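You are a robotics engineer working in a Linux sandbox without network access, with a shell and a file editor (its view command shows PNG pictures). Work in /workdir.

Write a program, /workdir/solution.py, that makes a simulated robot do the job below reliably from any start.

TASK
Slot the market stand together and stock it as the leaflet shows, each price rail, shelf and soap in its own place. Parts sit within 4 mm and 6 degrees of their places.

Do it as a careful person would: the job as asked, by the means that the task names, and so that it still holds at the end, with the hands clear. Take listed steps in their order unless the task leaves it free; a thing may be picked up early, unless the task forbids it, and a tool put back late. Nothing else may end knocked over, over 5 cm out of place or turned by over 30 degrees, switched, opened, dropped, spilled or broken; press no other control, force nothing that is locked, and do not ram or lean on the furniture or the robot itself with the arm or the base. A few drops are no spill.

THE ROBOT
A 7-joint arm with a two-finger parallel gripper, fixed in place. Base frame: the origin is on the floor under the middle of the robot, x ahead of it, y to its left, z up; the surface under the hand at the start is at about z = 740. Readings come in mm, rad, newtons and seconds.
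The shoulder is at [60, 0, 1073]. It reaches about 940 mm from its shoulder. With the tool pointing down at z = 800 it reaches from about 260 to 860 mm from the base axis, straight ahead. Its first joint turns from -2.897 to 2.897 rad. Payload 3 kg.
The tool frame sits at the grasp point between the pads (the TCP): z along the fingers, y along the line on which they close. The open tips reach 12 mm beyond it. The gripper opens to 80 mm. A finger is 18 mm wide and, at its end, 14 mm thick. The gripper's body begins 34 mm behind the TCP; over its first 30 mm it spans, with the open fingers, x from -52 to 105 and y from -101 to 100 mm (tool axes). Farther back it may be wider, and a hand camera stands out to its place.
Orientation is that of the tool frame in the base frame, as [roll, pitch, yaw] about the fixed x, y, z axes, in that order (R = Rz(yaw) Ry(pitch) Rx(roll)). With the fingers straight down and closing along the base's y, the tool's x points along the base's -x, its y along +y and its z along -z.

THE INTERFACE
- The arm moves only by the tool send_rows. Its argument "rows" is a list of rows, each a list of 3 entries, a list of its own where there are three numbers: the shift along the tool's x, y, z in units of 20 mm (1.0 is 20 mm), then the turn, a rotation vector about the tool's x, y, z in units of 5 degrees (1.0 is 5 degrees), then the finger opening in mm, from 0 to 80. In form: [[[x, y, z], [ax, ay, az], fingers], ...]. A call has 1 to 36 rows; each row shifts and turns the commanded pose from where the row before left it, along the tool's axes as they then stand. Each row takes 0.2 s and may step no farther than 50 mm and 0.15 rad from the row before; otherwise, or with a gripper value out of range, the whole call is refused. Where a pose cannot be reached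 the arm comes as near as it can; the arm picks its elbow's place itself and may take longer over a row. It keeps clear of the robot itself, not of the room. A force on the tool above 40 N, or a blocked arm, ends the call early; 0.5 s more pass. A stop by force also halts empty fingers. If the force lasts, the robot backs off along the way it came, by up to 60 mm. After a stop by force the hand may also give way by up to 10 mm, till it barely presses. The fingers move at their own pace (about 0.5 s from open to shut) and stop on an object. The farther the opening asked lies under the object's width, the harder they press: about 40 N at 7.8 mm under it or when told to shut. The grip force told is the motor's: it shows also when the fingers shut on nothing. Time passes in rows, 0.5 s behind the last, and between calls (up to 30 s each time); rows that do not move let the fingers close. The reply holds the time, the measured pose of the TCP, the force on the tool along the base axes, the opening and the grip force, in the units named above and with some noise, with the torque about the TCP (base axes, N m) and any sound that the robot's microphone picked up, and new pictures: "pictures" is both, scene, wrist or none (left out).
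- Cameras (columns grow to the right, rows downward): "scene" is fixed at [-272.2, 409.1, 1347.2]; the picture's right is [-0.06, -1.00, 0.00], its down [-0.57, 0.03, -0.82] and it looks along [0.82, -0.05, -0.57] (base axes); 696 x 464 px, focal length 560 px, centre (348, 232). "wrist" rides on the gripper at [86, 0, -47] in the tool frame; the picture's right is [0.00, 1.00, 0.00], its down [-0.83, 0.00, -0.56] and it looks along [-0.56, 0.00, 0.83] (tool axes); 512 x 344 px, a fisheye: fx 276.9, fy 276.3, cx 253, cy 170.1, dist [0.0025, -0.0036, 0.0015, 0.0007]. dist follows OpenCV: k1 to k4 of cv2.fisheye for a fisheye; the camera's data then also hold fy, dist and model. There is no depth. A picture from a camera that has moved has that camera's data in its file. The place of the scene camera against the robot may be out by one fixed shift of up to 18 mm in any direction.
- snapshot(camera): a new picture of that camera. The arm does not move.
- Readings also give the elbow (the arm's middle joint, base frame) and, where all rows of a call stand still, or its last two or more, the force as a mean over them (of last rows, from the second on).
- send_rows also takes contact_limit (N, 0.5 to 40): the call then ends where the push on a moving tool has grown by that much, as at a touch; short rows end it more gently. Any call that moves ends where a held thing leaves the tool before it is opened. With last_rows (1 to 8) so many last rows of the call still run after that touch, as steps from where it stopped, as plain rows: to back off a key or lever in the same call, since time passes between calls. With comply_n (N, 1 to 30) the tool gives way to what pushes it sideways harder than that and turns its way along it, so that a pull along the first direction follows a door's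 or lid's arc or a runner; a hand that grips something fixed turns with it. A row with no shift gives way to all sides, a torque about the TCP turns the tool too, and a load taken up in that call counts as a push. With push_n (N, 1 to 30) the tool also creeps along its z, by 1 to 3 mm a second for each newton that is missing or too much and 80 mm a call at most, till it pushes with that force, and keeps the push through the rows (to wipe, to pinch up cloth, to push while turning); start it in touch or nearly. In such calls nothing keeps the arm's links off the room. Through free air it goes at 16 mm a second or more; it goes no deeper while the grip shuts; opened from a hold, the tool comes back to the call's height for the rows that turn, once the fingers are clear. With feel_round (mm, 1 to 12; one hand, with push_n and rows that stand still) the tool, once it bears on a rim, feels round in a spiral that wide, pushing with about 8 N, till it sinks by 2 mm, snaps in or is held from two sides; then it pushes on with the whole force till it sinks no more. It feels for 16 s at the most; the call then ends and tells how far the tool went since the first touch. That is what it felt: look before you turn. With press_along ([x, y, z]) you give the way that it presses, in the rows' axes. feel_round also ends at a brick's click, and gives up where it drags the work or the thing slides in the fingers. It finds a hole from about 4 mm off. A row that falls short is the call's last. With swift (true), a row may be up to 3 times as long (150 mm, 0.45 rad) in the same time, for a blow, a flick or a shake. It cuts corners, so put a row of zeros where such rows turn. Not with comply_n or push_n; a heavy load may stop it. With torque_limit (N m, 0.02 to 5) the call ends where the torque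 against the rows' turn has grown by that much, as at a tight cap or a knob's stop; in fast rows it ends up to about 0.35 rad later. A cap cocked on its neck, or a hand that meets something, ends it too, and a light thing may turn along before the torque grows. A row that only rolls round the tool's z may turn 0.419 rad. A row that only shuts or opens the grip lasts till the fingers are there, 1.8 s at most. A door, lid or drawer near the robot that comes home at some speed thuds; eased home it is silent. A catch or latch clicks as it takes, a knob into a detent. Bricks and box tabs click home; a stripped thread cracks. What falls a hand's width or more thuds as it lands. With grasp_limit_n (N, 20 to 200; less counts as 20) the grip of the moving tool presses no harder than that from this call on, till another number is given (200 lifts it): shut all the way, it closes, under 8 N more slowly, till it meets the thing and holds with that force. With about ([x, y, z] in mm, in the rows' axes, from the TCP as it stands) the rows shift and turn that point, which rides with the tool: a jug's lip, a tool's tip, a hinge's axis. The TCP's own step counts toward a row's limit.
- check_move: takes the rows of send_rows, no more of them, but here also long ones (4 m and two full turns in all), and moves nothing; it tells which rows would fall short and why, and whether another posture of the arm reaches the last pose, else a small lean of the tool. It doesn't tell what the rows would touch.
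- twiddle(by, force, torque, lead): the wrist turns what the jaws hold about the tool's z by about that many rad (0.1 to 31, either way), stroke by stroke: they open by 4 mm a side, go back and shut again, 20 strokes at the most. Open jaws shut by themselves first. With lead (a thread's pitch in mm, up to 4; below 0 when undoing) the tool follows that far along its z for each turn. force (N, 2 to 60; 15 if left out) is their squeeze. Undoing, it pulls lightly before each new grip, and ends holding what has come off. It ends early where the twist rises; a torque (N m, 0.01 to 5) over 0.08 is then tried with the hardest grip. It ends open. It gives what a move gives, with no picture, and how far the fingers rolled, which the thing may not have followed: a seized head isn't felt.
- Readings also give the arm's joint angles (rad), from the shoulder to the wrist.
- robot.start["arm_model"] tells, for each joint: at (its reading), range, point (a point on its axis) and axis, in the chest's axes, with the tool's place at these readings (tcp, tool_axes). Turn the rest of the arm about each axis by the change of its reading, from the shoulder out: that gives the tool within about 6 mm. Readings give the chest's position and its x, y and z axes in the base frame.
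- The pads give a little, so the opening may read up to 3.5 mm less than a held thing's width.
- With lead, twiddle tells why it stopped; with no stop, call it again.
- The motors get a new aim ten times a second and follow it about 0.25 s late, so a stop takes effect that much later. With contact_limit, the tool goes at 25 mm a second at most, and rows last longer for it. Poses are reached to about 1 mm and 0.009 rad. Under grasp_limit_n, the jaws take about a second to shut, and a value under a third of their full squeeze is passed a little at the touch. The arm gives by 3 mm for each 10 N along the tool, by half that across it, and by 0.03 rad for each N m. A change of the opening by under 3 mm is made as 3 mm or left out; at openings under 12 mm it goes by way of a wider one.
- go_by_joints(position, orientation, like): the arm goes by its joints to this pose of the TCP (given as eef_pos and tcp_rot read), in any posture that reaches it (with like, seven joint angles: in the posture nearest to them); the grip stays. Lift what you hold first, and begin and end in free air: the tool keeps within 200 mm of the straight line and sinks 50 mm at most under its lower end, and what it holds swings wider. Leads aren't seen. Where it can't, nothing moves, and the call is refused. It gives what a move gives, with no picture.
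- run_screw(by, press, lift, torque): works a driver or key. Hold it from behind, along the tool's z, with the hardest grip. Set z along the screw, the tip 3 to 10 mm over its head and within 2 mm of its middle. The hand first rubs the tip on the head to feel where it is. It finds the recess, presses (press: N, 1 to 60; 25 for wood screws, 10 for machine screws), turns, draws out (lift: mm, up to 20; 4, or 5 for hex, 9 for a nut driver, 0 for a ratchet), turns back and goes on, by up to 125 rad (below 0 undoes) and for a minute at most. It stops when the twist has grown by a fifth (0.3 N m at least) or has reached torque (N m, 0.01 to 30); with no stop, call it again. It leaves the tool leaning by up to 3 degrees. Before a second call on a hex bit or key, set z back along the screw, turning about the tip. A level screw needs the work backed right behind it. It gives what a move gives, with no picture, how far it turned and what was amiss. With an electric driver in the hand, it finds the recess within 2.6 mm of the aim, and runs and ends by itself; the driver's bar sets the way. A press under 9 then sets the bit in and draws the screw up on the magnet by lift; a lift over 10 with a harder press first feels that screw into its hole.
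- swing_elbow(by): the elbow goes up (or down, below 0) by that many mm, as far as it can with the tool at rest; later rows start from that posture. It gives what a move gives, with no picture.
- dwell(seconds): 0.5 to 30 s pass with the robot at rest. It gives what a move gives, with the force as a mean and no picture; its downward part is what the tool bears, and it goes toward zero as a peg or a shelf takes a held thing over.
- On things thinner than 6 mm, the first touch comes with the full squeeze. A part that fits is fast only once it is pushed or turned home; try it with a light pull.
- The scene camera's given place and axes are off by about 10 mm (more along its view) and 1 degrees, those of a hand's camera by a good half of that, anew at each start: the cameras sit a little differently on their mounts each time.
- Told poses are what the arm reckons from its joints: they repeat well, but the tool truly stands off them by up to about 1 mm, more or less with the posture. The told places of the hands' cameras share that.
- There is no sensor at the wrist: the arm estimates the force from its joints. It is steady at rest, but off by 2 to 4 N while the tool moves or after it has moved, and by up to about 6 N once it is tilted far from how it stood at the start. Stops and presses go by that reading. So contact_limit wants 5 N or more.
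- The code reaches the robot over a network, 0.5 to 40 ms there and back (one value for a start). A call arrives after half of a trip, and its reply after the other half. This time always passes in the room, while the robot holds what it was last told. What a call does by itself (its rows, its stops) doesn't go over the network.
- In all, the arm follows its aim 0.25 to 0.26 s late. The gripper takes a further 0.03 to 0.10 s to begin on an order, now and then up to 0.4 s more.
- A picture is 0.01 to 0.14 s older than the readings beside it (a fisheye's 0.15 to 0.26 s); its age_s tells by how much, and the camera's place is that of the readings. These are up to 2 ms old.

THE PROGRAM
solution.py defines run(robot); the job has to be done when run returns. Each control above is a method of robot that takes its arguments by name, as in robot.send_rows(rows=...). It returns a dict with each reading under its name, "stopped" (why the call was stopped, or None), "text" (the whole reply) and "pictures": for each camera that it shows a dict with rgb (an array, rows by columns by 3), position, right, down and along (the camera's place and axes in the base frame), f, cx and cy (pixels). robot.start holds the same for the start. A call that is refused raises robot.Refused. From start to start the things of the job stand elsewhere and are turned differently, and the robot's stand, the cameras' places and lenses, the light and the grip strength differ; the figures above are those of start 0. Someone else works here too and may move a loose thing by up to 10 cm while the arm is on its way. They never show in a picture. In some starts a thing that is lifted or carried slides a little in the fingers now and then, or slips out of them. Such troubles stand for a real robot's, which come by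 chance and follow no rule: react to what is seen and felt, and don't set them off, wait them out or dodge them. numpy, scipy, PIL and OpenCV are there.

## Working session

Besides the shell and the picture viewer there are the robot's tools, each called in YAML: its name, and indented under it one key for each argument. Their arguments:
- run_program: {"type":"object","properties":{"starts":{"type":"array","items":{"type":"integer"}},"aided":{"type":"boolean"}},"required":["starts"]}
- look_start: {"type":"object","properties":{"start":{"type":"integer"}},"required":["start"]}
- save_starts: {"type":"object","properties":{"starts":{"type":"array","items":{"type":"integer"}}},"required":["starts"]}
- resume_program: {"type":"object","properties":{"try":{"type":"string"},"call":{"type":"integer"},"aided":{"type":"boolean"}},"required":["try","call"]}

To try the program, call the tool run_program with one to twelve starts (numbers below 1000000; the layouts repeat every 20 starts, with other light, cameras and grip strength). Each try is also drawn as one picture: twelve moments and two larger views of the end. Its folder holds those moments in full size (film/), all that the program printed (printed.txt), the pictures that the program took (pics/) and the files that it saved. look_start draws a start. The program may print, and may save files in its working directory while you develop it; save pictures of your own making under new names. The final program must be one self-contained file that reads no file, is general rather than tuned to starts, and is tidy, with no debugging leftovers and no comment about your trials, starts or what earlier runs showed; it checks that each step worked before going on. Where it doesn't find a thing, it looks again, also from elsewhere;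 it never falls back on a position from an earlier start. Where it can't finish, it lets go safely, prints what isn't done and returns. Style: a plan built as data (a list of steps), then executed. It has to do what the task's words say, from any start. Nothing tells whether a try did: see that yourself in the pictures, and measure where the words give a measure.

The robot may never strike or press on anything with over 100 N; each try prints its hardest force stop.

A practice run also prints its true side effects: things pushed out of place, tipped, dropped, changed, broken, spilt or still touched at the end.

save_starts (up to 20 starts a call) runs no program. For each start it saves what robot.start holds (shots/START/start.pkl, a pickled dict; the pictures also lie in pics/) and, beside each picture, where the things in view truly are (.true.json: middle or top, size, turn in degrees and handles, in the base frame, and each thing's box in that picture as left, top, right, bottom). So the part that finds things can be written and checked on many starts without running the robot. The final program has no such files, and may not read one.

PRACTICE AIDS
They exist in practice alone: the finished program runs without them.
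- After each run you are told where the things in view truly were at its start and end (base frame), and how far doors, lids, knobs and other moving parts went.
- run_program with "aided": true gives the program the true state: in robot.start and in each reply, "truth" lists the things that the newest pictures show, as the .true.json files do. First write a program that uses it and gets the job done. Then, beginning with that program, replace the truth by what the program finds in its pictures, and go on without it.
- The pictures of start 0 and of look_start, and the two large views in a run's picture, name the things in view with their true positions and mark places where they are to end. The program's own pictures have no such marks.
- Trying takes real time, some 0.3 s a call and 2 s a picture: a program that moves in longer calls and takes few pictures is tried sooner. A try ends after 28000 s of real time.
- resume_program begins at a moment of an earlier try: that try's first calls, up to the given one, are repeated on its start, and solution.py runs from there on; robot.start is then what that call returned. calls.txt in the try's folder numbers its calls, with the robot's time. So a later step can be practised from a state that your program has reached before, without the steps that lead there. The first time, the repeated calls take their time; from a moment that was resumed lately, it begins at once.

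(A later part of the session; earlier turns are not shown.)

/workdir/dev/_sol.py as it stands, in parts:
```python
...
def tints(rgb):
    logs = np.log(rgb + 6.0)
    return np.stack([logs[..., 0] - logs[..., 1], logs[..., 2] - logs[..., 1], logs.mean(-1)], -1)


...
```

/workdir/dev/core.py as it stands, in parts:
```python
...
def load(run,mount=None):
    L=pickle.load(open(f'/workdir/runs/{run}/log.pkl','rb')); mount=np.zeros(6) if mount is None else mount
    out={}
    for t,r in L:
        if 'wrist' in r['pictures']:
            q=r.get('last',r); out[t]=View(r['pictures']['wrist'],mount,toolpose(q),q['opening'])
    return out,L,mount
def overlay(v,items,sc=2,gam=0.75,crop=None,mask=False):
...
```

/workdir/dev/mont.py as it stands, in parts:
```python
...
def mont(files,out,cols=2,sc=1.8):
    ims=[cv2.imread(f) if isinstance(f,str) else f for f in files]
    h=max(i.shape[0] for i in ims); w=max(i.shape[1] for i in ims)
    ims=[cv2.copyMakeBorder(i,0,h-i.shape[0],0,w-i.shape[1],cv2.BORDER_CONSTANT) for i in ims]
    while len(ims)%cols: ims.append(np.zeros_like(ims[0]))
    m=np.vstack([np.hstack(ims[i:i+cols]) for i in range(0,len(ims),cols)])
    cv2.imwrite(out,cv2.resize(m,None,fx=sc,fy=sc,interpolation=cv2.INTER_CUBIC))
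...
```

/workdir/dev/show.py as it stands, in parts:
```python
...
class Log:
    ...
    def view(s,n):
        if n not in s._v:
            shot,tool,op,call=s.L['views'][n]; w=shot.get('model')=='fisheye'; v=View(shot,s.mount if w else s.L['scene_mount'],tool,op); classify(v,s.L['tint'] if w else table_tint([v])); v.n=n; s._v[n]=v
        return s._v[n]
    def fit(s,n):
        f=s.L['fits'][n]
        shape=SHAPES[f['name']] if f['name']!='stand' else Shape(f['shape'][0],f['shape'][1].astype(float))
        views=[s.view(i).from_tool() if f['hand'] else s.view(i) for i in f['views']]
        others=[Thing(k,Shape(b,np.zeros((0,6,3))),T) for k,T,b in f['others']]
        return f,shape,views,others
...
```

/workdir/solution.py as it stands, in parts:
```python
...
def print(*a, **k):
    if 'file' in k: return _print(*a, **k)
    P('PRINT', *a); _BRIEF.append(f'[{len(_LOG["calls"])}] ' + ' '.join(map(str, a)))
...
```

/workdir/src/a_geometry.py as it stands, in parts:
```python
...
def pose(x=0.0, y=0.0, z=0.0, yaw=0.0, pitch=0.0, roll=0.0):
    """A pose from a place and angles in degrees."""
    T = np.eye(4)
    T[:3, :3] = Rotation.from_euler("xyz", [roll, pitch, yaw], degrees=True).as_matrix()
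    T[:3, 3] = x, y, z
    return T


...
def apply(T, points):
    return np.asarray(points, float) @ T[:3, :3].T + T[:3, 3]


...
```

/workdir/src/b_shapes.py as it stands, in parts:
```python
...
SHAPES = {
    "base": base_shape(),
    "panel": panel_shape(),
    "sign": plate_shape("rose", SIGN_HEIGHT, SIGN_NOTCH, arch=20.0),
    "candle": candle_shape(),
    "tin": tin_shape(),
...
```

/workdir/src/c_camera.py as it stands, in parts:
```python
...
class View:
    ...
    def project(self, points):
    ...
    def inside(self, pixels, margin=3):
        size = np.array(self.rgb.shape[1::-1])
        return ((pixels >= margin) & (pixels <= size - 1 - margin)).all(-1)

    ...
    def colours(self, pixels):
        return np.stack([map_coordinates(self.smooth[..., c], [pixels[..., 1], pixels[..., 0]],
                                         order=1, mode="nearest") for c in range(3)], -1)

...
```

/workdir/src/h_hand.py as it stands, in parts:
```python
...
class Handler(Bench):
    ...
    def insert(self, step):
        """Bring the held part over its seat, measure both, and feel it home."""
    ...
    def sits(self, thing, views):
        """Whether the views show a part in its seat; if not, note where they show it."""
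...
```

```bash
cd /workdir
grep -n "" runs/010_start5/trace.txt | sed -n '/attempt tin shelf/,$p' | cut -d: -f2- | cut -c1-170 | head -150
```

```text
[269 384s] attempt tin shelf
[269 384s]  take tin shelf grip[  0. -21.  18.   0.  -0. 180.] [335.5 614.5 754.7  -0.   -0.1 -43.6]
[274 392s]   fit#49 tin shelf  [v47] share 0.99 n 327 moved [-0.1 -0.5 -0.   0.   0.   0. ]
[279 397s]   fit#50 tin shelf  [v47,v48] share 0.99 n 588 moved [ 0.  0. -0.  0. -0.  0.]
[281 400s]   feel free end-goal [-1.1  0.2 -0.6] F [1.0, -2.0, 2.8]
[287 406s]   grip (0, 200.0) -> 5.9 35.9 F [2.6, -2.7, 0.8]
[288 408s]  insert tin shelf
[292 414s]   fit#51 tin shelf HELD [v49,v50] share 0.81 n 273 moved [ 0.2  0.1 -0.5  0.1  0.2  0. ]
[292 414s]   fit#52 stand  [v49] share 0.98 n 316 moved [-0.2 -0.1  0.5 -0.2 -0.  -0. ]
[296 416s]   fit#53 tin shelf HELD [v51,v52] share 0.85 n 282 moved [-0.1  0.2  0.   0.6 -0.3 -0.5]
[296 416s]   fit#54 stand  [v51] share 0.93 n 189 moved [-0.1 -0.2  0.4  0.   0.  -0. ]
[296 416s]   fit#55 stand  [v51] share 1.00 n 27 moved [ 0.   0.1 -0.   0.  -0.  -0. ]
[296 416s]   lower [478.1 369.6 796.5   0.   -0.  -49.3] 8.0
[301 423s]    feel TOUCH end-goal [0.3 0.2 3.2] F [1.6, -1.6, 0.1]
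[301 423s]    -> lower True
[310 435s]  fit#56 stand  [v53] share 0.94 n 1551 moved [0.3 0.3 0.2 0.  0.  0.2]
[310 435s]  sits tin shelf [v53]
[310 435s]   fit#57 tin shelf  [v53] share 0.73 n 316 moved [-0.1 -0.3 -0.4  4.5  0.2  0.5]
[310 435s]   -> sits False
[310 435s]  PRINT The tin shelf doesn't sit right.
[310 435s] attempt tin shelf
[310 435s]  take tin shelf grip[  0. -21.  18.   0.  -0. 180.] [478.4 369.2 796.1   4.5   0.2 -48.7]
[315 441s]   fit#58 tin shelf  [v54] share 0.81 n 262 moved [-0.2  0.3  0.  -0.   0.  -0.2]
[320 446s]   fit#59 tin shelf  [v54,v55] share 0.74 n 437 moved [-0.  -0.2  0.2 -0.1  0.1  0. ]
[322 449s]   feel free end-goal [ 0.3  0.  -0.5] F [1.1, -3.7, 0.9]
[326 453s]   grip (0, 200.0) -> 5.9 36.6 F [-0.3, -2.6, 0.6]
[327 455s]  insert tin shelf
[331 457s]   fit#60 tin shelf HELD [v56,v57] share 0.76 n 252 moved [-0.1  0.3  1.9 -2.2 -0.3 -0.3]
[331 457s]   fit#61 stand  [v56] share 0.96 n 318 moved [-0.2 -0.4  0.5 -0.1 -0.  -0. ]
[335 460s]   fit#62 tin shelf HELD [v58,v59] share 0.88 n 292 moved [-0.   0.5 -0.6  1.2 -0.7 -0.7]
[335 460s]   fit#63 stand  [v58] share 0.91 n 188 moved [-0.  -0.1  0.4  0.1  0.  -0. ]
[335 460s]   fit#64 stand  [v58] share 1.00 n 25 moved [ 0.  -0.1 -0.   0.   0.   0. ]
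[335 460s]   lower [478.  369.2 796.5   0.    0.  -49.2] 8.0
[340 467s]    feel free end-goal [-0.4  0.2  3.3] F [1.7, 0.7, 6.2]
[340 467s]    -> lower True
[349 479s]  fit#65 stand  [v60] share 0.94 n 1568 moved [-0.1  0.2  0.5  0.1  0.  -0. ]
[349 479s]  sits tin shelf [v60]
[349 479s]   fit#66 tin shelf  [v60] share 0.91 n 391 moved [-0.4 -0.4 -0.  -0.4  0.4  0.3]
[349 479s]   -> sits True
[349 479s] attempt soap shelf
[349 479s]  take soap shelf grip[  0. -18.  18.   0.  -0. 180.] [390.3 672.3 755.2  -0.    0.  -43.6]
[354 487s]   fit#67 soap shelf  [v61] share 0.99 n 273 moved [-0.1 -0.2 -0.2 -0.  -0.   0. ]
[359 492s]   fit#68 soap shelf  [v61,v62] share 0.99 n 493 moved [ 0.1 -0.   0.   0.   0.   0. ]
[361 495s]   feel free end-goal [-0.2  0.4  0.5] F [1.8, -1.5, 0.6]
[367 501s]   grip (0, 200.0) -> 13.2 36.4 F [1.3, -2.0, 1.9]
[368 503s]  insert soap shelf
[372 509s]   fit#69 soap shelf HELD [v63,v64] share 0.93 n 265 moved [ 0.1 -1.  -0.6  0.7 -0.1 -0. ]
[372 509s]   fit#70 stand  [v63] share 0.94 n 298 moved [-0.2 -0.7  0.3 -0.   0.1 -0. ]
[376 512s]   fit#71 soap shelf HELD [v65,v66] share 0.92 n 259 moved [-0.   0.2  0.1  0.4  0.1 -0.1]
[376 512s]   fit#72 stand  [v65] share 0.94 n 302 moved [ 0.5  0.2  0.6 -0.1 -0.   0.1]
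[376 512s]   fit#73 stand  [v65] share 1.00 n 24 moved [ 0.1  0.6  0.1 -0.  -0.   0.2]
[376 512s]   lower [517.3 402.9 836.5   0.    0.  -49.2] 8.0
[381 519s]    feel TOUCH end-goal [0.2 0.8 3.9] F [2.4, -1.6, 0.3]
[381 519s]    -> lower True
[390 531s]  fit#74 stand  [v67] share 0.92 n 1621 moved [-0.2  0.4  0.3 -0.   0.  -0. ]
[390 531s]  sits soap shelf [v67]
[390 531s]   fit#75 soap shelf  [v67] share 0.68 n 261 moved [-0.3  0.1 -0.3  4.5  0.1  0.1]
[390 531s]   -> sits True
[390 531s] attempt candle shelf
[390 531s]  take candle shelf grip[ 37.   0.  14.   0.  -0. 180.] [280.4 556.3 754.9   0.   -0.1 -43.6]
[395 537s]   fit#76 candle shelf  [v68] share 0.97 n 287 moved [ 0.  -0.3  0.1  0.   0.   0. ]
[400 542s]   fit#77 candle shelf  [v68,v69] share 0.91 n 538 moved [ 0.3  0.1  0.1  0.  -0.   0. ]
[402 545s]   feel free end-goal [-0.8  0.2 -0.1] F [0.8, -1.1, 1.4]
[408 551s]   grip (0, 200.0) -> 49.5 36.5 F [1.0, -2.4, 1.6]
[409 553s]  insert candle shelf
[413 559s]   fit#78 candle shelf HELD [v70,v71] share 0.86 n 300 moved [ 0.6 -0.9  0.   0.1 -0.2 -0.2]
[413 559s]   fit#79 stand  [v70] share 0.91 n 498 moved [ 0.  -0.3  0.5 -0.1  0.   0.1]
[417 562s]   fit#80 candle shelf HELD [v72,v73] share 0.84 n 285 moved [0.  0.3 0.1 0.1 0.2 0. ]
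[417 562s]   fit#81 stand  [v72] share 0.90 n 496 moved [-0.1  0.3  0.5 -0.1 -0.  -0.1]
[417 562s]   fit#82 stand  [v72] share 0.97 n 122 moved [ 0.7 -0.1  0.3  0.  -0.1  0.2]
[417 562s]   lower [556.9 437.  876.8   0.   -0.1 -49. ] 8.0
[422 569s]    feel TOUCH end-goal [ 0.6 -0.4  4.6] F [1.5, 0.2, 1.6]
[422 569s]    -> lower True
[431 579s]  fit#83 stand  [v74] share 0.92 n 1462 moved [-0.3 -0.1  0.4 -0.1  0.   0. ]
[431 579s]  sits candle shelf [v74]
[431 579s]   fit#84 candle shelf  [v74] share 0.76 n 284 moved [-0.1  0.  -0.3  4.7  0.1  0.2]
[431 579s]   -> sits False
[431 579s]  PRINT The candle shelf doesn't sit right.
[431 579s] attempt candle shelf
[431 579s]  take candle shelf grip[ 37.   0.  14.   0.  -0. 180.] [556.5 437.6 876.2   4.7   0.1 -48.9]
[436 585s]   fit#85 candle shelf  [v75] share 0.81 n 240 moved [ 0.2  0.4  0.4 -0.1  0.  -0.1]
[441 590s]   fit#86 candle shelf  [v75,v76] share 0.75 n 446 moved [ 0.1 -0.   0.3 -0.1 -0.   0. ]
[443 593s]   feel free end-goal [ 0.3 -0.3 -0.9] F [2.0, -1.7, 1.2]
[449 599s]   grip (0, 200.0) -> 49.3 36.1 F [1.9, -1.2, 0.5]
[450 601s]  insert candle shelf
[454 603s]   fit#87 candle shelf HELD [v77,v78] share 0.87 n 301 moved [ 1.  -0.1  0.1 -3.8 -0.3 -0.2]
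[454 603s]   fit#88 stand  [v77] share 0.93 n 515 moved [ 0.3 -0.1  0.2 -0.   0.1  0. ]
[458 606s]   fit#89 candle shelf HELD [v79,v80] share 0.90 n 303 moved [ 0.1 -0.   0.4 -0.4  0.1  0.1]
[458 606s]   fit#90 stand  [v79] share 0.86 n 496 moved [ 0.1  0.1  0.6 -0.1 -0.   0. ]
[458 606s]   fit#91 stand  [v79] share 0.85 n 107 moved [ 0.3  0.2  0.4  0.  -0.1  0. ]
[458 606s]   lower [556.9 437.3 876.9   0.   -0.1 -49.1] 8.0
[463 613s]    feel TOUCH end-goal [-0.1 -0.5  4.1] F [0.6, -1.6, 0.8]
[463 613s]    -> lower True
[472 623s]  fit#92 stand  [v81] share 0.93 n 1486 moved [ 0.2  0.2  0.5 -0.1  0.  -0.1]
[472 623s]  sits candle shelf [v81]
[472 623s]   fit#93 candle shelf  [v81] share 0.77 n 289 moved [-0.3  0.2 -0.3  4.7  0.2  0.2]
[472 623s]   -> sits False
[472 623s]  PRINT The candle shelf doesn't sit right.
[472 623s] attempt candle shelf
[472 623s]  take candle shelf grip[ 37.   0.  14.   0.  -0. 180.] [557.  437.5 876.2   4.7   0.2 -49. ]
[477 629s]   fit#94 candle shelf  [v82] share 0.82 n 242 moved [-0.3  0.2  0.7 -0.1  0.1 -0.2]
[482 634s]   fit#95 candle shelf  [v82,v83] share 0.77 n 456 moved [ 0.1 -0.2  0.1 -0.1 -0.   0. ]
[484 637s]   feel free end-goal [-0.  -0.3  0.2] F [1.0, -0.6, -0.5]
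[490 643s]   grip (0, 200.0) -> 49.3 35.9 F [0.7, -1.6, -0.3]
[491 645s]  insert candle shelf
[495 647s]   fit#96 candle shelf HELD [v84,v85] share 0.87 n 298 moved [ 0.8 -0.2  0.6 -3.5 -0.3 -0.5]
[495 647s]   fit#97 stand  [v84] share 0.95 n 507 moved [-0.1 -0.8  0.3 -0.  -0.   0.1]
[499 650s]   fit#98 candle shelf HELD [v86,v87] share 0.82 n 278 moved [ 0.4  0.1 -0.2 -0.4 -0.1  0. ]
[499 650s]   fit#99 stand  [v86] share 0.87 n 494 moved [ 0.1  0.3  0.2  0.  -0.   0. ]
[499 650s]   fit#100 stand  [v86] share 0.92 n 113 moved [ 0.1  0.1  0.1  0.  -0.1 -0.1]
[499 650s]   lower [556.5 437.  876.7   0.   -0.1 -49.1] 8.0
[504 656s]    feel TOUCH end-goal [0.  0.2 7.6] F [-0.5, -1.6, 0.3]
[505 673s]    ROUND [-0.1  0.6 -3.8] rot 0.3 17s 
[505 673s]    -> lower True
[514 684s]  fit#101 stand  [v88] share 0.92 n 1456 moved [-0.6  0.5  0.3 -0.1  0.1  0.4]
[514 684s]  sits candle shelf [v88]
[514 684s]   fit#102 candle shelf  [v88] share 0.76 n 286 moved [-0.1 -0.1 -0.2  4.6  0.1  0.3]
[514 684s]   -> sits False
[514 684s]  PRINT The candle shelf doesn't sit right.
[514 684s] attempt candle shelf
[514 684s]  take candle shelf grip[ 37.   0.  14.   0.  -0. 180.] [556.2 437.9 876.3   4.6   0.1 -48.4]
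[519 690s]   fit#103 candle shelf  [v89] share 0.81 n 240 moved [-0.1  0.6  0.3 -0.   0.1 -0.1]
[524 694s]   fit#104 candle shelf  [v89,v90] share 0.74 n 436 moved [-0.1 -0.2  0.1 -0.1  0.  -0. ]
[526 698s]   feel free end-goal [-0.3 -0.1  0. ] F [1.7, -2.7, 0.9]
[532 704s]   grip (0, 200.0) -> 49.3 36.0 F [2.1, -1.3, 1.2]
[533 706s]  insert candle shelf
[537 708s]   fit#105 candle shelf HELD [v91,v92] share 0.87 n 295 moved [ 1.1 -0.3  0.4 -3.  -0.1 -0.1]
[537 708s]   fit#106 stand  [v91] share 0.94 n 507 moved [-0.1 -0.3  0.3 -0.1  0.  -0. ]
[541 711s]   fit#107 candle shelf HELD [v93,v94] share 0.86 n 287 moved [ 0.   0.2  0.1 -0.7  0.  -0.1]
[541 711s]   fit#108 stand  [v93] share 0.92 n 514 moved [-0.   0.1  0.5 -0.1  0.  -0. ]
[541 711s]   fit#109 stand  [v93] share 0.97 n 113 moved [ 0.3  0.3  0.2  0.  -0.1  0.1]
[541 711s]   lower [556.4 437.9 876.7   0.   -0.1 -48.7] 8.0
[546 718s]    feel TOUCH end-goal [-0.4  0.   4.4] F [-0.6, -0.5, 1.5]
[546 718s]    -> lower True
[555 728s]  fit#110 stand  [v95] share 0.93 n 1482 moved [ 0.2  0.2  0.4 -0.1  0.1  0. ]
[555 728s]  sits candle shelf [v95]
[555 728s]   fit#111 candle shelf  [v95] share 0.79 n 295 moved [-0.2  0.1 -0.3  4.7  0.1  0.2]
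[555 728s]   -> sits False
[555 728s]  PRINT The candle shelf doesn't sit right.
[555 728s] attempt candle shelf
[555 728s]  take candle shelf grip[ 37.   0.  14.   0.  -0. 180.] [556.4 438.  876.2   4.7   0.1 -48.5]
[560 734s]   fit#112 candle shelf  [v96] share 0.83 n 246 moved [-0.1  0.6  0.3 -0.   0.  -0.1]
[565 738s]   fit#113 candle shelf  [v96,v97] share 0.74 n 438 moved [ 0.1 -0.2  0.2 -0.1  0.   0. ]
[567 741s]   feel free end-goal [-0.3 -0.1  0.5] F [2.2, -2.3, 0.9]
[573 748s]   grip (0, 200.0) -> 49.3 36.0 F [1.9, -2.3, -0.1]
[574 749s]  insert candle shelf
[578 751s]   fit#114 candle shelf HELD [v98,v99] share 0.85 n 290 moved [ 0.7 -0.3  0.8 -3.8 -0.4  0.1]
[578 751s]   fit#115 stand  [v98] share 0.86 n 470 moved [-0.4 -0.4  0.4 -0.1 -0.   0. ]
[582 754s]   fit#116 candle shelf HELD [v100,v101] share 0.80 n 295 moved [-1.5 -0.1 -1.4  3.  -2.7 -0.2]
[582 754s]   fit#117 stand  [v100] share 0.84 n 495 moved [ 0.2  0.3  0.5 -0.1 -0.1 -0.1]
```

View /workdir/runs/010_start5/film.png

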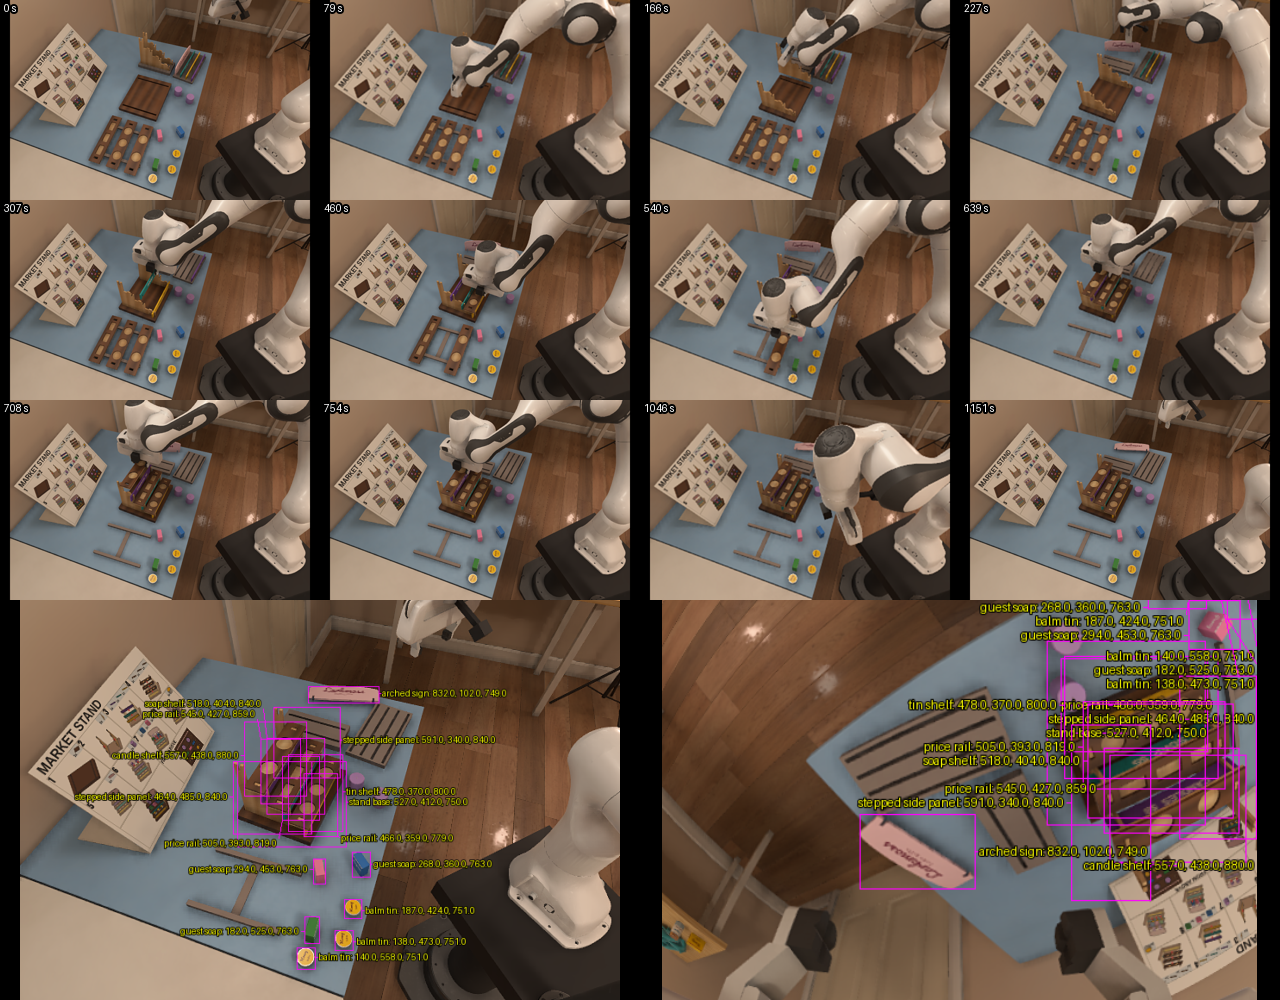

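```bash
cd /workdir && ls -la --time-style=full-iso runs/010_start*/trace.txt runs/010_start5/solution.py solution.py | cut -c24-; sed -n '/attempt sign/,$p' runs/010_start5/trace.txt | cut -c1-230 | head -32; python - <<'EOF'
import pickle
L=pickle.load(open('/workdir/runs/010_start5/log.pkl','rb'))
for c in range(610,620):
    n,k,r=L['calls'][c]; print(c+1,n,len(k.get('rows',[])),r.get('time_s'),r.get('eef_pos'),r.get('opening'),r.get('finger_force'),r.get('force'),r.get('stopped'),[l for l in r.get('text','').splitlines() if 'sound' in l or 'heard' in l or 'thud' in l])
EOF
```

```text
t  6830 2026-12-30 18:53:57.921613727 +0000 runs/010_start0/trace.txt
t   112 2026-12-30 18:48:27.077301259 +0000 runs/010_start12/trace.txt
t 82572 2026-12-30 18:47:34.858557959 +0000 runs/010_start5/solution.py
t 40510 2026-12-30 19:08:41.783790604 +0000 runs/010_start5/trace.txt
t 82572 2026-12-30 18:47:16.500673159 +0000 solution.py
[596 772s] attempt sign
[596 772s]  take sign grip[ 37.   0.  71.   0.  -0. 180.] [ 828.5  171.7  740.5    0.     0.  -120.1]
[601 778s]   fit#121 sign  [v103] share 0.99 n 221 moved [-0.1 -0.1  0.2  0.   0.  -0.1]
[606 783s]   fit#122 sign  [v103,v104] share 0.97 n 407 moved [0.  0.  0.2 0.  0.  0. ]
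[608 786s]   feel free end-goal [ 0.   0.5 -0.2] F [0.9, -1.7, 1.2]
[614 792s]   grip (0, 200.0) -> 5.9 36.0 F [1.3, -0.8, 0.8]
[615 794s]  insert sign
[616 794s]   !! stopped in row 9: the held thing left the tool; the commanded pose is now the measured one | heard: thud stopped in row 9: the held thing left the tool; the commanded pose is now the measured one
[616 796s] PRINT sign: it has slipped out of the fingers
[616 796s] recover
[621 802s]  find_again sign
[624 805s]   fit#123 sign  [v105] share 0.46 n 131 moved [ 9.8 -1.  -0.2  0.1  0.  -5.9]
[624 805s]   fit#124 sign  [v105] share 0.45 n 125 moved [-0.5 -0.2 -0.  -0.  -0.   1.9]
[624 805s]   fit#125 sign  [v105] share 0.26 n 80 moved [-9.7 -0.1  0.  -0.   0.  -0.5]
[624 805s]   fit#126 sign  [v105] share 0.29 n 88 moved [-2.2  2.5 -0.   0.  -0.   1.7]
[624 805s]   fit#127 sign  [v105] share 0.28 n 84 moved [-13.   10.3   0.   -0.   -0.   -4.4]
[624 805s]   fit#128 sign  [v105] share 0.26 n 80 moved [-13.7  -0.    0.    0.   -0.   -4.8]
[627 814s]   fit#129 sign  [v106] share 0.44 n 76 moved [  3.2 -12.9   0.    0.    0.   -0. ]
[627 814s]   fit#130 sign  [v106] share 0.45 n 77 moved [  2.3 -11.2   0.   -0.   -0.    4.8]
[627 814s]   fit#131 sign  [v106] share 0.32 n 52 moved [11.1 -9.5  0.   0.  -0.   3.7]
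[627 814s]   fit#132 sign  [v106] share 0.27 n 58 moved [-4.   9.5  0.   0.   0.   2. ]
[627 814s]   fit#133 sign  [v106] share 0.39 n 82 moved [-3.  -7.4  0.   0.   0.  -3.3]
[627 814s]   fit#134 sign  [v106] share 0.41 n 87 moved [-1.  13.1  0.  -0.  -0.  -0.2]
[630 823s]   fit#135 sign  [v107] share 0.45 n 140 moved [ -0.8 -18.2   0.   -0.1   0.    3.7]
[630 823s]   fit#136 sign  [v107] share 0.33 n 99 moved [  6.2 -16.   -0.   -0.   -0.    0.5]
[630 823s]   fit#137 sign  [v107] share 0.31 n 93 moved [-12.  -14.4  -0.    0.   -0.   -2.6]
[630 823s]   fit#138 sign  [v107] share 0.38 n 125 moved [-5.3 16.   0.   0.  -0.   1.1]
[630 823s]   fit#139 sign  [v107] share 0.34 n 101 moved [ 5.8  5.5  0.  -0.  -0.   3.9]
[630 823s]   fit#140 sign  [v107] share 0.45 n 140 moved [ 7.2 11.1  0.  -0.1  0.   4.8]
[630 823s] attempt sign
[630 823s]  find_kit []
[636 838s]   fit#141 sign  [v109] share 0.39 n 83 moved [-7.4  5.   0.  -0.  -0.  -3.1]
611 send_rows 2 788.9 [809.5, 139.5, 811.6] 18.0 0.1 [1.9, -0.6, 1.4] None []
612 send_rows 2 789.8 [809.5, 139.6, 812.2] 18.0 0.0 [1.3, -0.9, 0.8] None []
613 send_rows 1 790.8 [809.6, 139.6, 812.2] 5.9 35.4 [1.2, -0.7, 1.2] None []
614 send_rows 3 791.9 [809.5, 139.7, 812.2] 5.9 36.0 [1.3, -0.8, 0.8] None []
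615 send_rows 7 793.8 [809.8, 139.9, 842.2] 5.9 36.1 [0.6, -3.3, -0.6] None []
616 send_rows 25 796.0 [809.2, 141.2, 1057.9] 0.0 28.1 [1.6, -1.5, -0.5] stopped in row 9: the held thing left the tool; the commanded pose is now the measured one ['heard: thud']
617 send_rows 1 796.9 [809.2, 141.2, 1058.3] 18.0 0.0 [1.1, -1.2, 0.1] None []
618 send_rows 3 798.0 [809.2, 141.2, 1058.3] 18.0 0.1 [1.1, -1.3, 0.1] None []
619 send_rows 5 799.6 [801.4, 138.9, 1098.1] 18.0 0.0 [2.5, -0.8, -0.7] None []
620 send_rows 1 800.7 [801.4, 138.9, 1098.0] 79.9 0.0 [2.6, -0.7, -0.6] None []
```

```bash
cd /workdir
cat > /tmp/a.py <<'EOF'
import sys,time; sys.path.insert(0,'/workdir/dev')
from show import *
G=Log('010_start5'); ims=[]
f,shape,views,others=G.fit(84)
for T in (f['T0'],f['T']): ims.append(overlay(views[0],[(shape,T,others)],sc=3,crop=(100,60,420,270)))
G=Log('010_start12')
for n in (1,2): ims.append(overlay(G.view(n),[],sc=2,gam=1))
mont(ims,'/workdir/v/show.png',2,1)
print(G.L['tint'],len(G.L['views']))
base=pose(539,379,740,-39)
for n in (1,2,3):
    v=G.view(n); px=v.project(apply(base,SHAPES['base'].paint[0][1])); px=px[v.inside(px)]
    t=tints(v.colours(px))-G.L['tint']; print(n,np.median(t,0),t.std(0),np.median(v.colours(px),0))
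EOF
python /tmp/a.py
```

```text
[-0.09  0.03  4.91] 8
1 [ 0.51 -0.43 -0.65] [0.04 0.06 0.1 ] [100.96  64.61  40.33]
2 [ 0.47 -0.36 -0.54] [0.04 0.05 0.12] [105.61  71.4   51.52]
3 [ 0.48 -0.38 -0.5 ] [0.13 0.12 0.2 ] [112.25  75.06  52.82]
```

View /workdir/v/show.png

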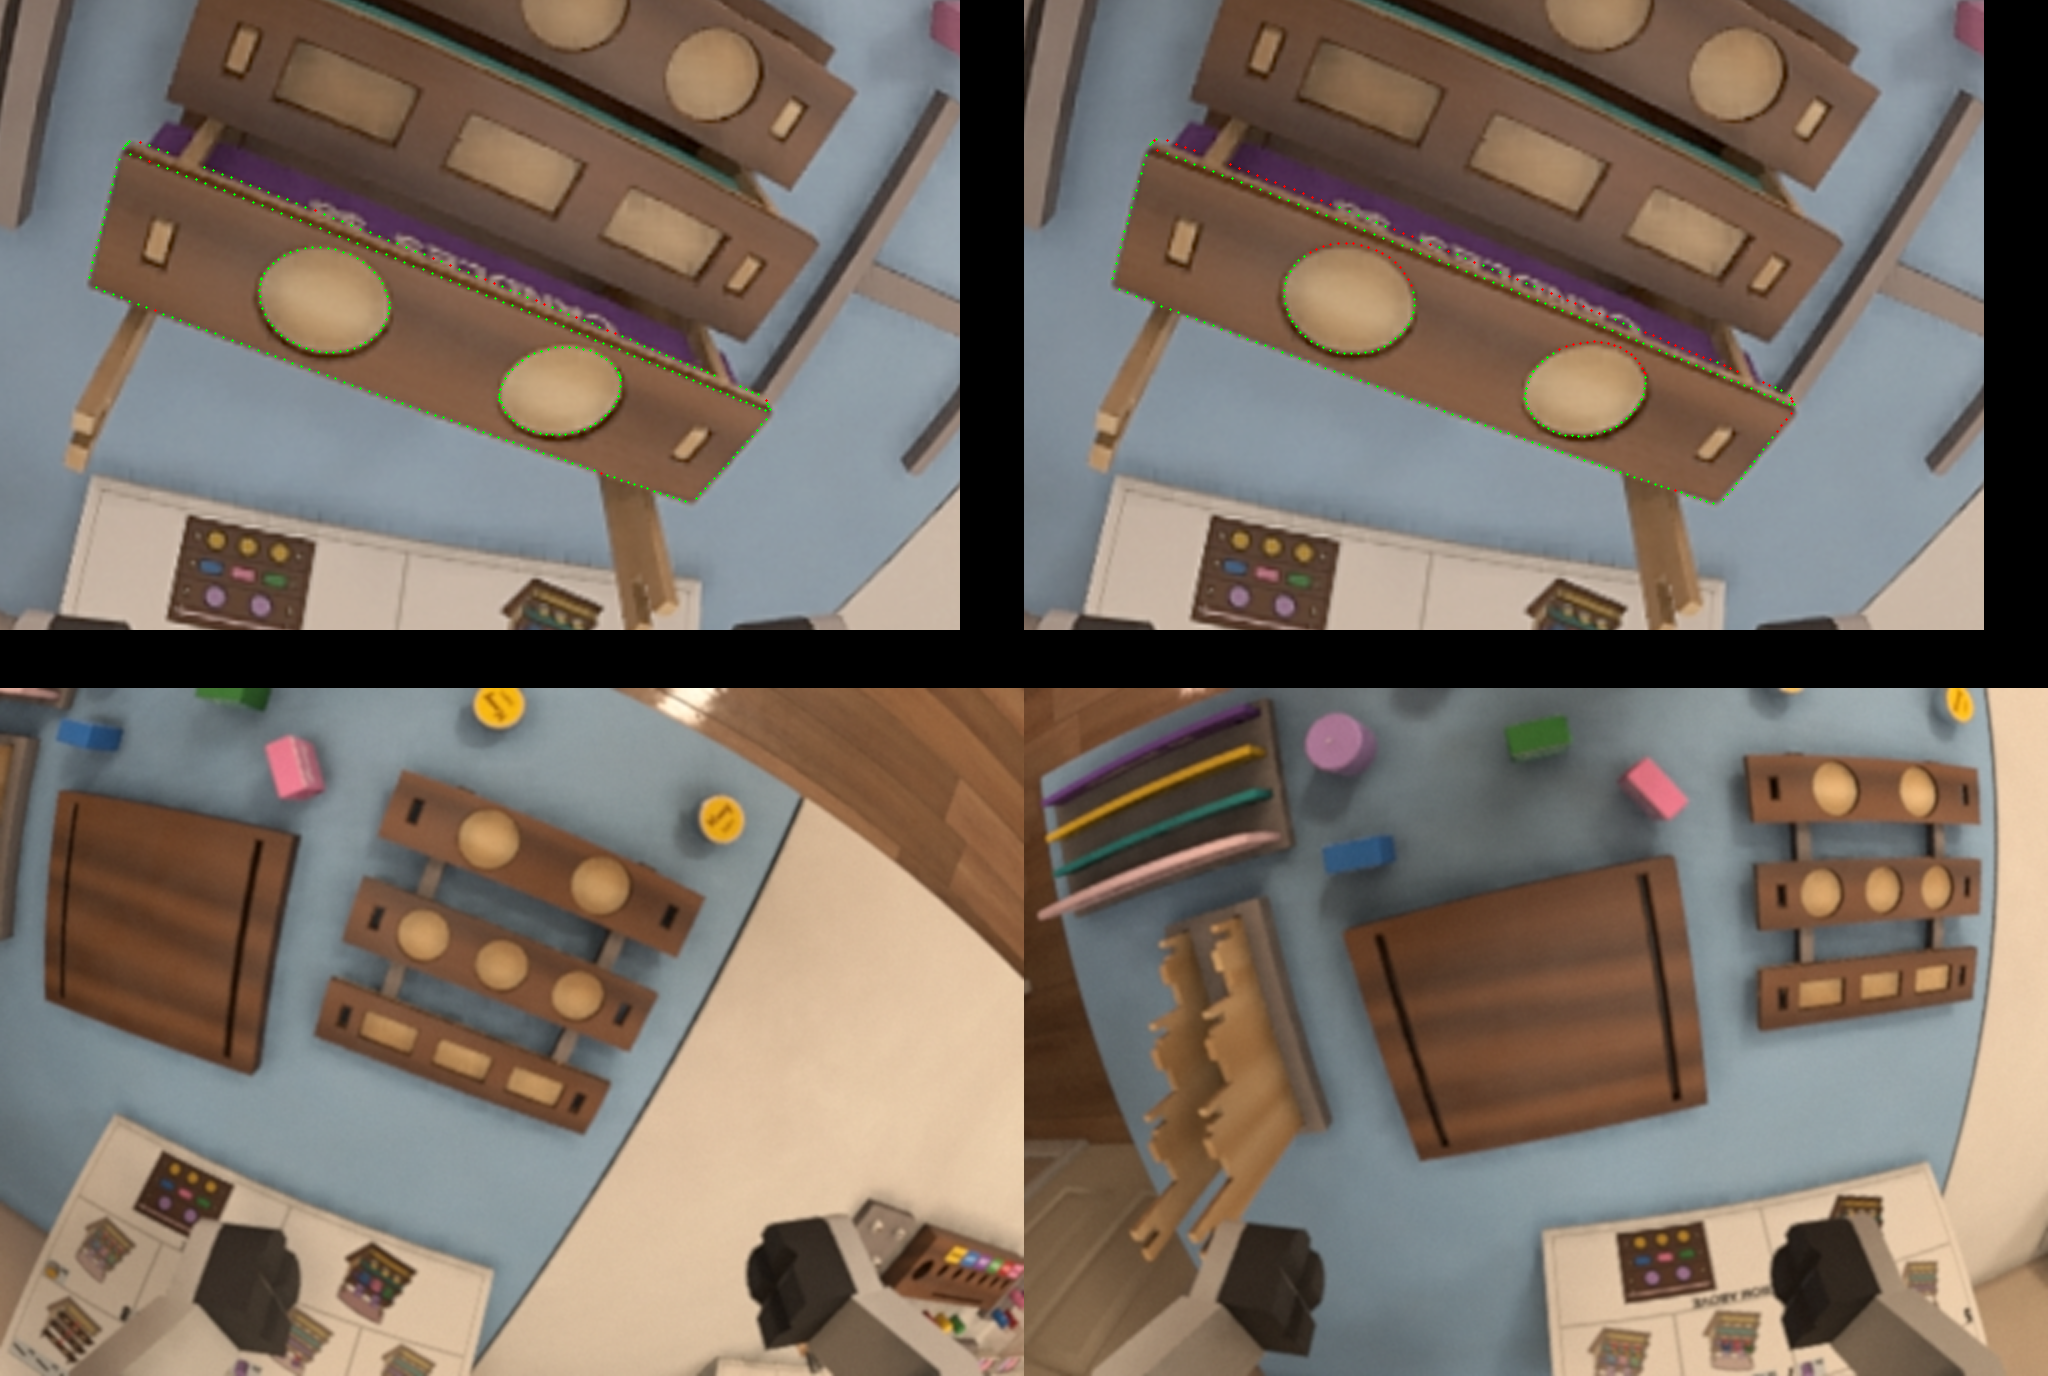

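```bash
cd /workdir; wc -l src/*.py; ls dev runs
```

```text
  109 src/a_geometry.py
  300 src/b_shapes.py
  267 src/c_camera.py
  125 src/d_search.py
  126 src/e_arm.py
  233 src/f_bench.py
  120 src/g_grips.py
  167 src/h_hand.py
  188 src/i_job.py
 1635 total
dev:
_sol.py
build.py
cal0.npy
cols.pkl
core.py
e1.py
e2.py
e3.py
e4.py
explib.py
hook.py
mont.py
mount0.npy
mounts.pkl
show.py
t1.py
t10.py
t11.py
t12.py
t13.py
t14.py
t15.py
t16.py
t17.py
t18.py
t19.py
t2.py
t20.py
t3.py
t4.py
t5.py
t6.py
t7.py
t8.py
t9.py
vis.py
x1.py

runs:
002_start11
003_start0
004_start0
005_start0
006_start1
006_start10
006_start11
006_start13
006_start16
006_start17
006_start18
006_start3
006_start4
006_start9
007_start5
008_start5
009_start5
010_start0
010_start12
010_start5
```

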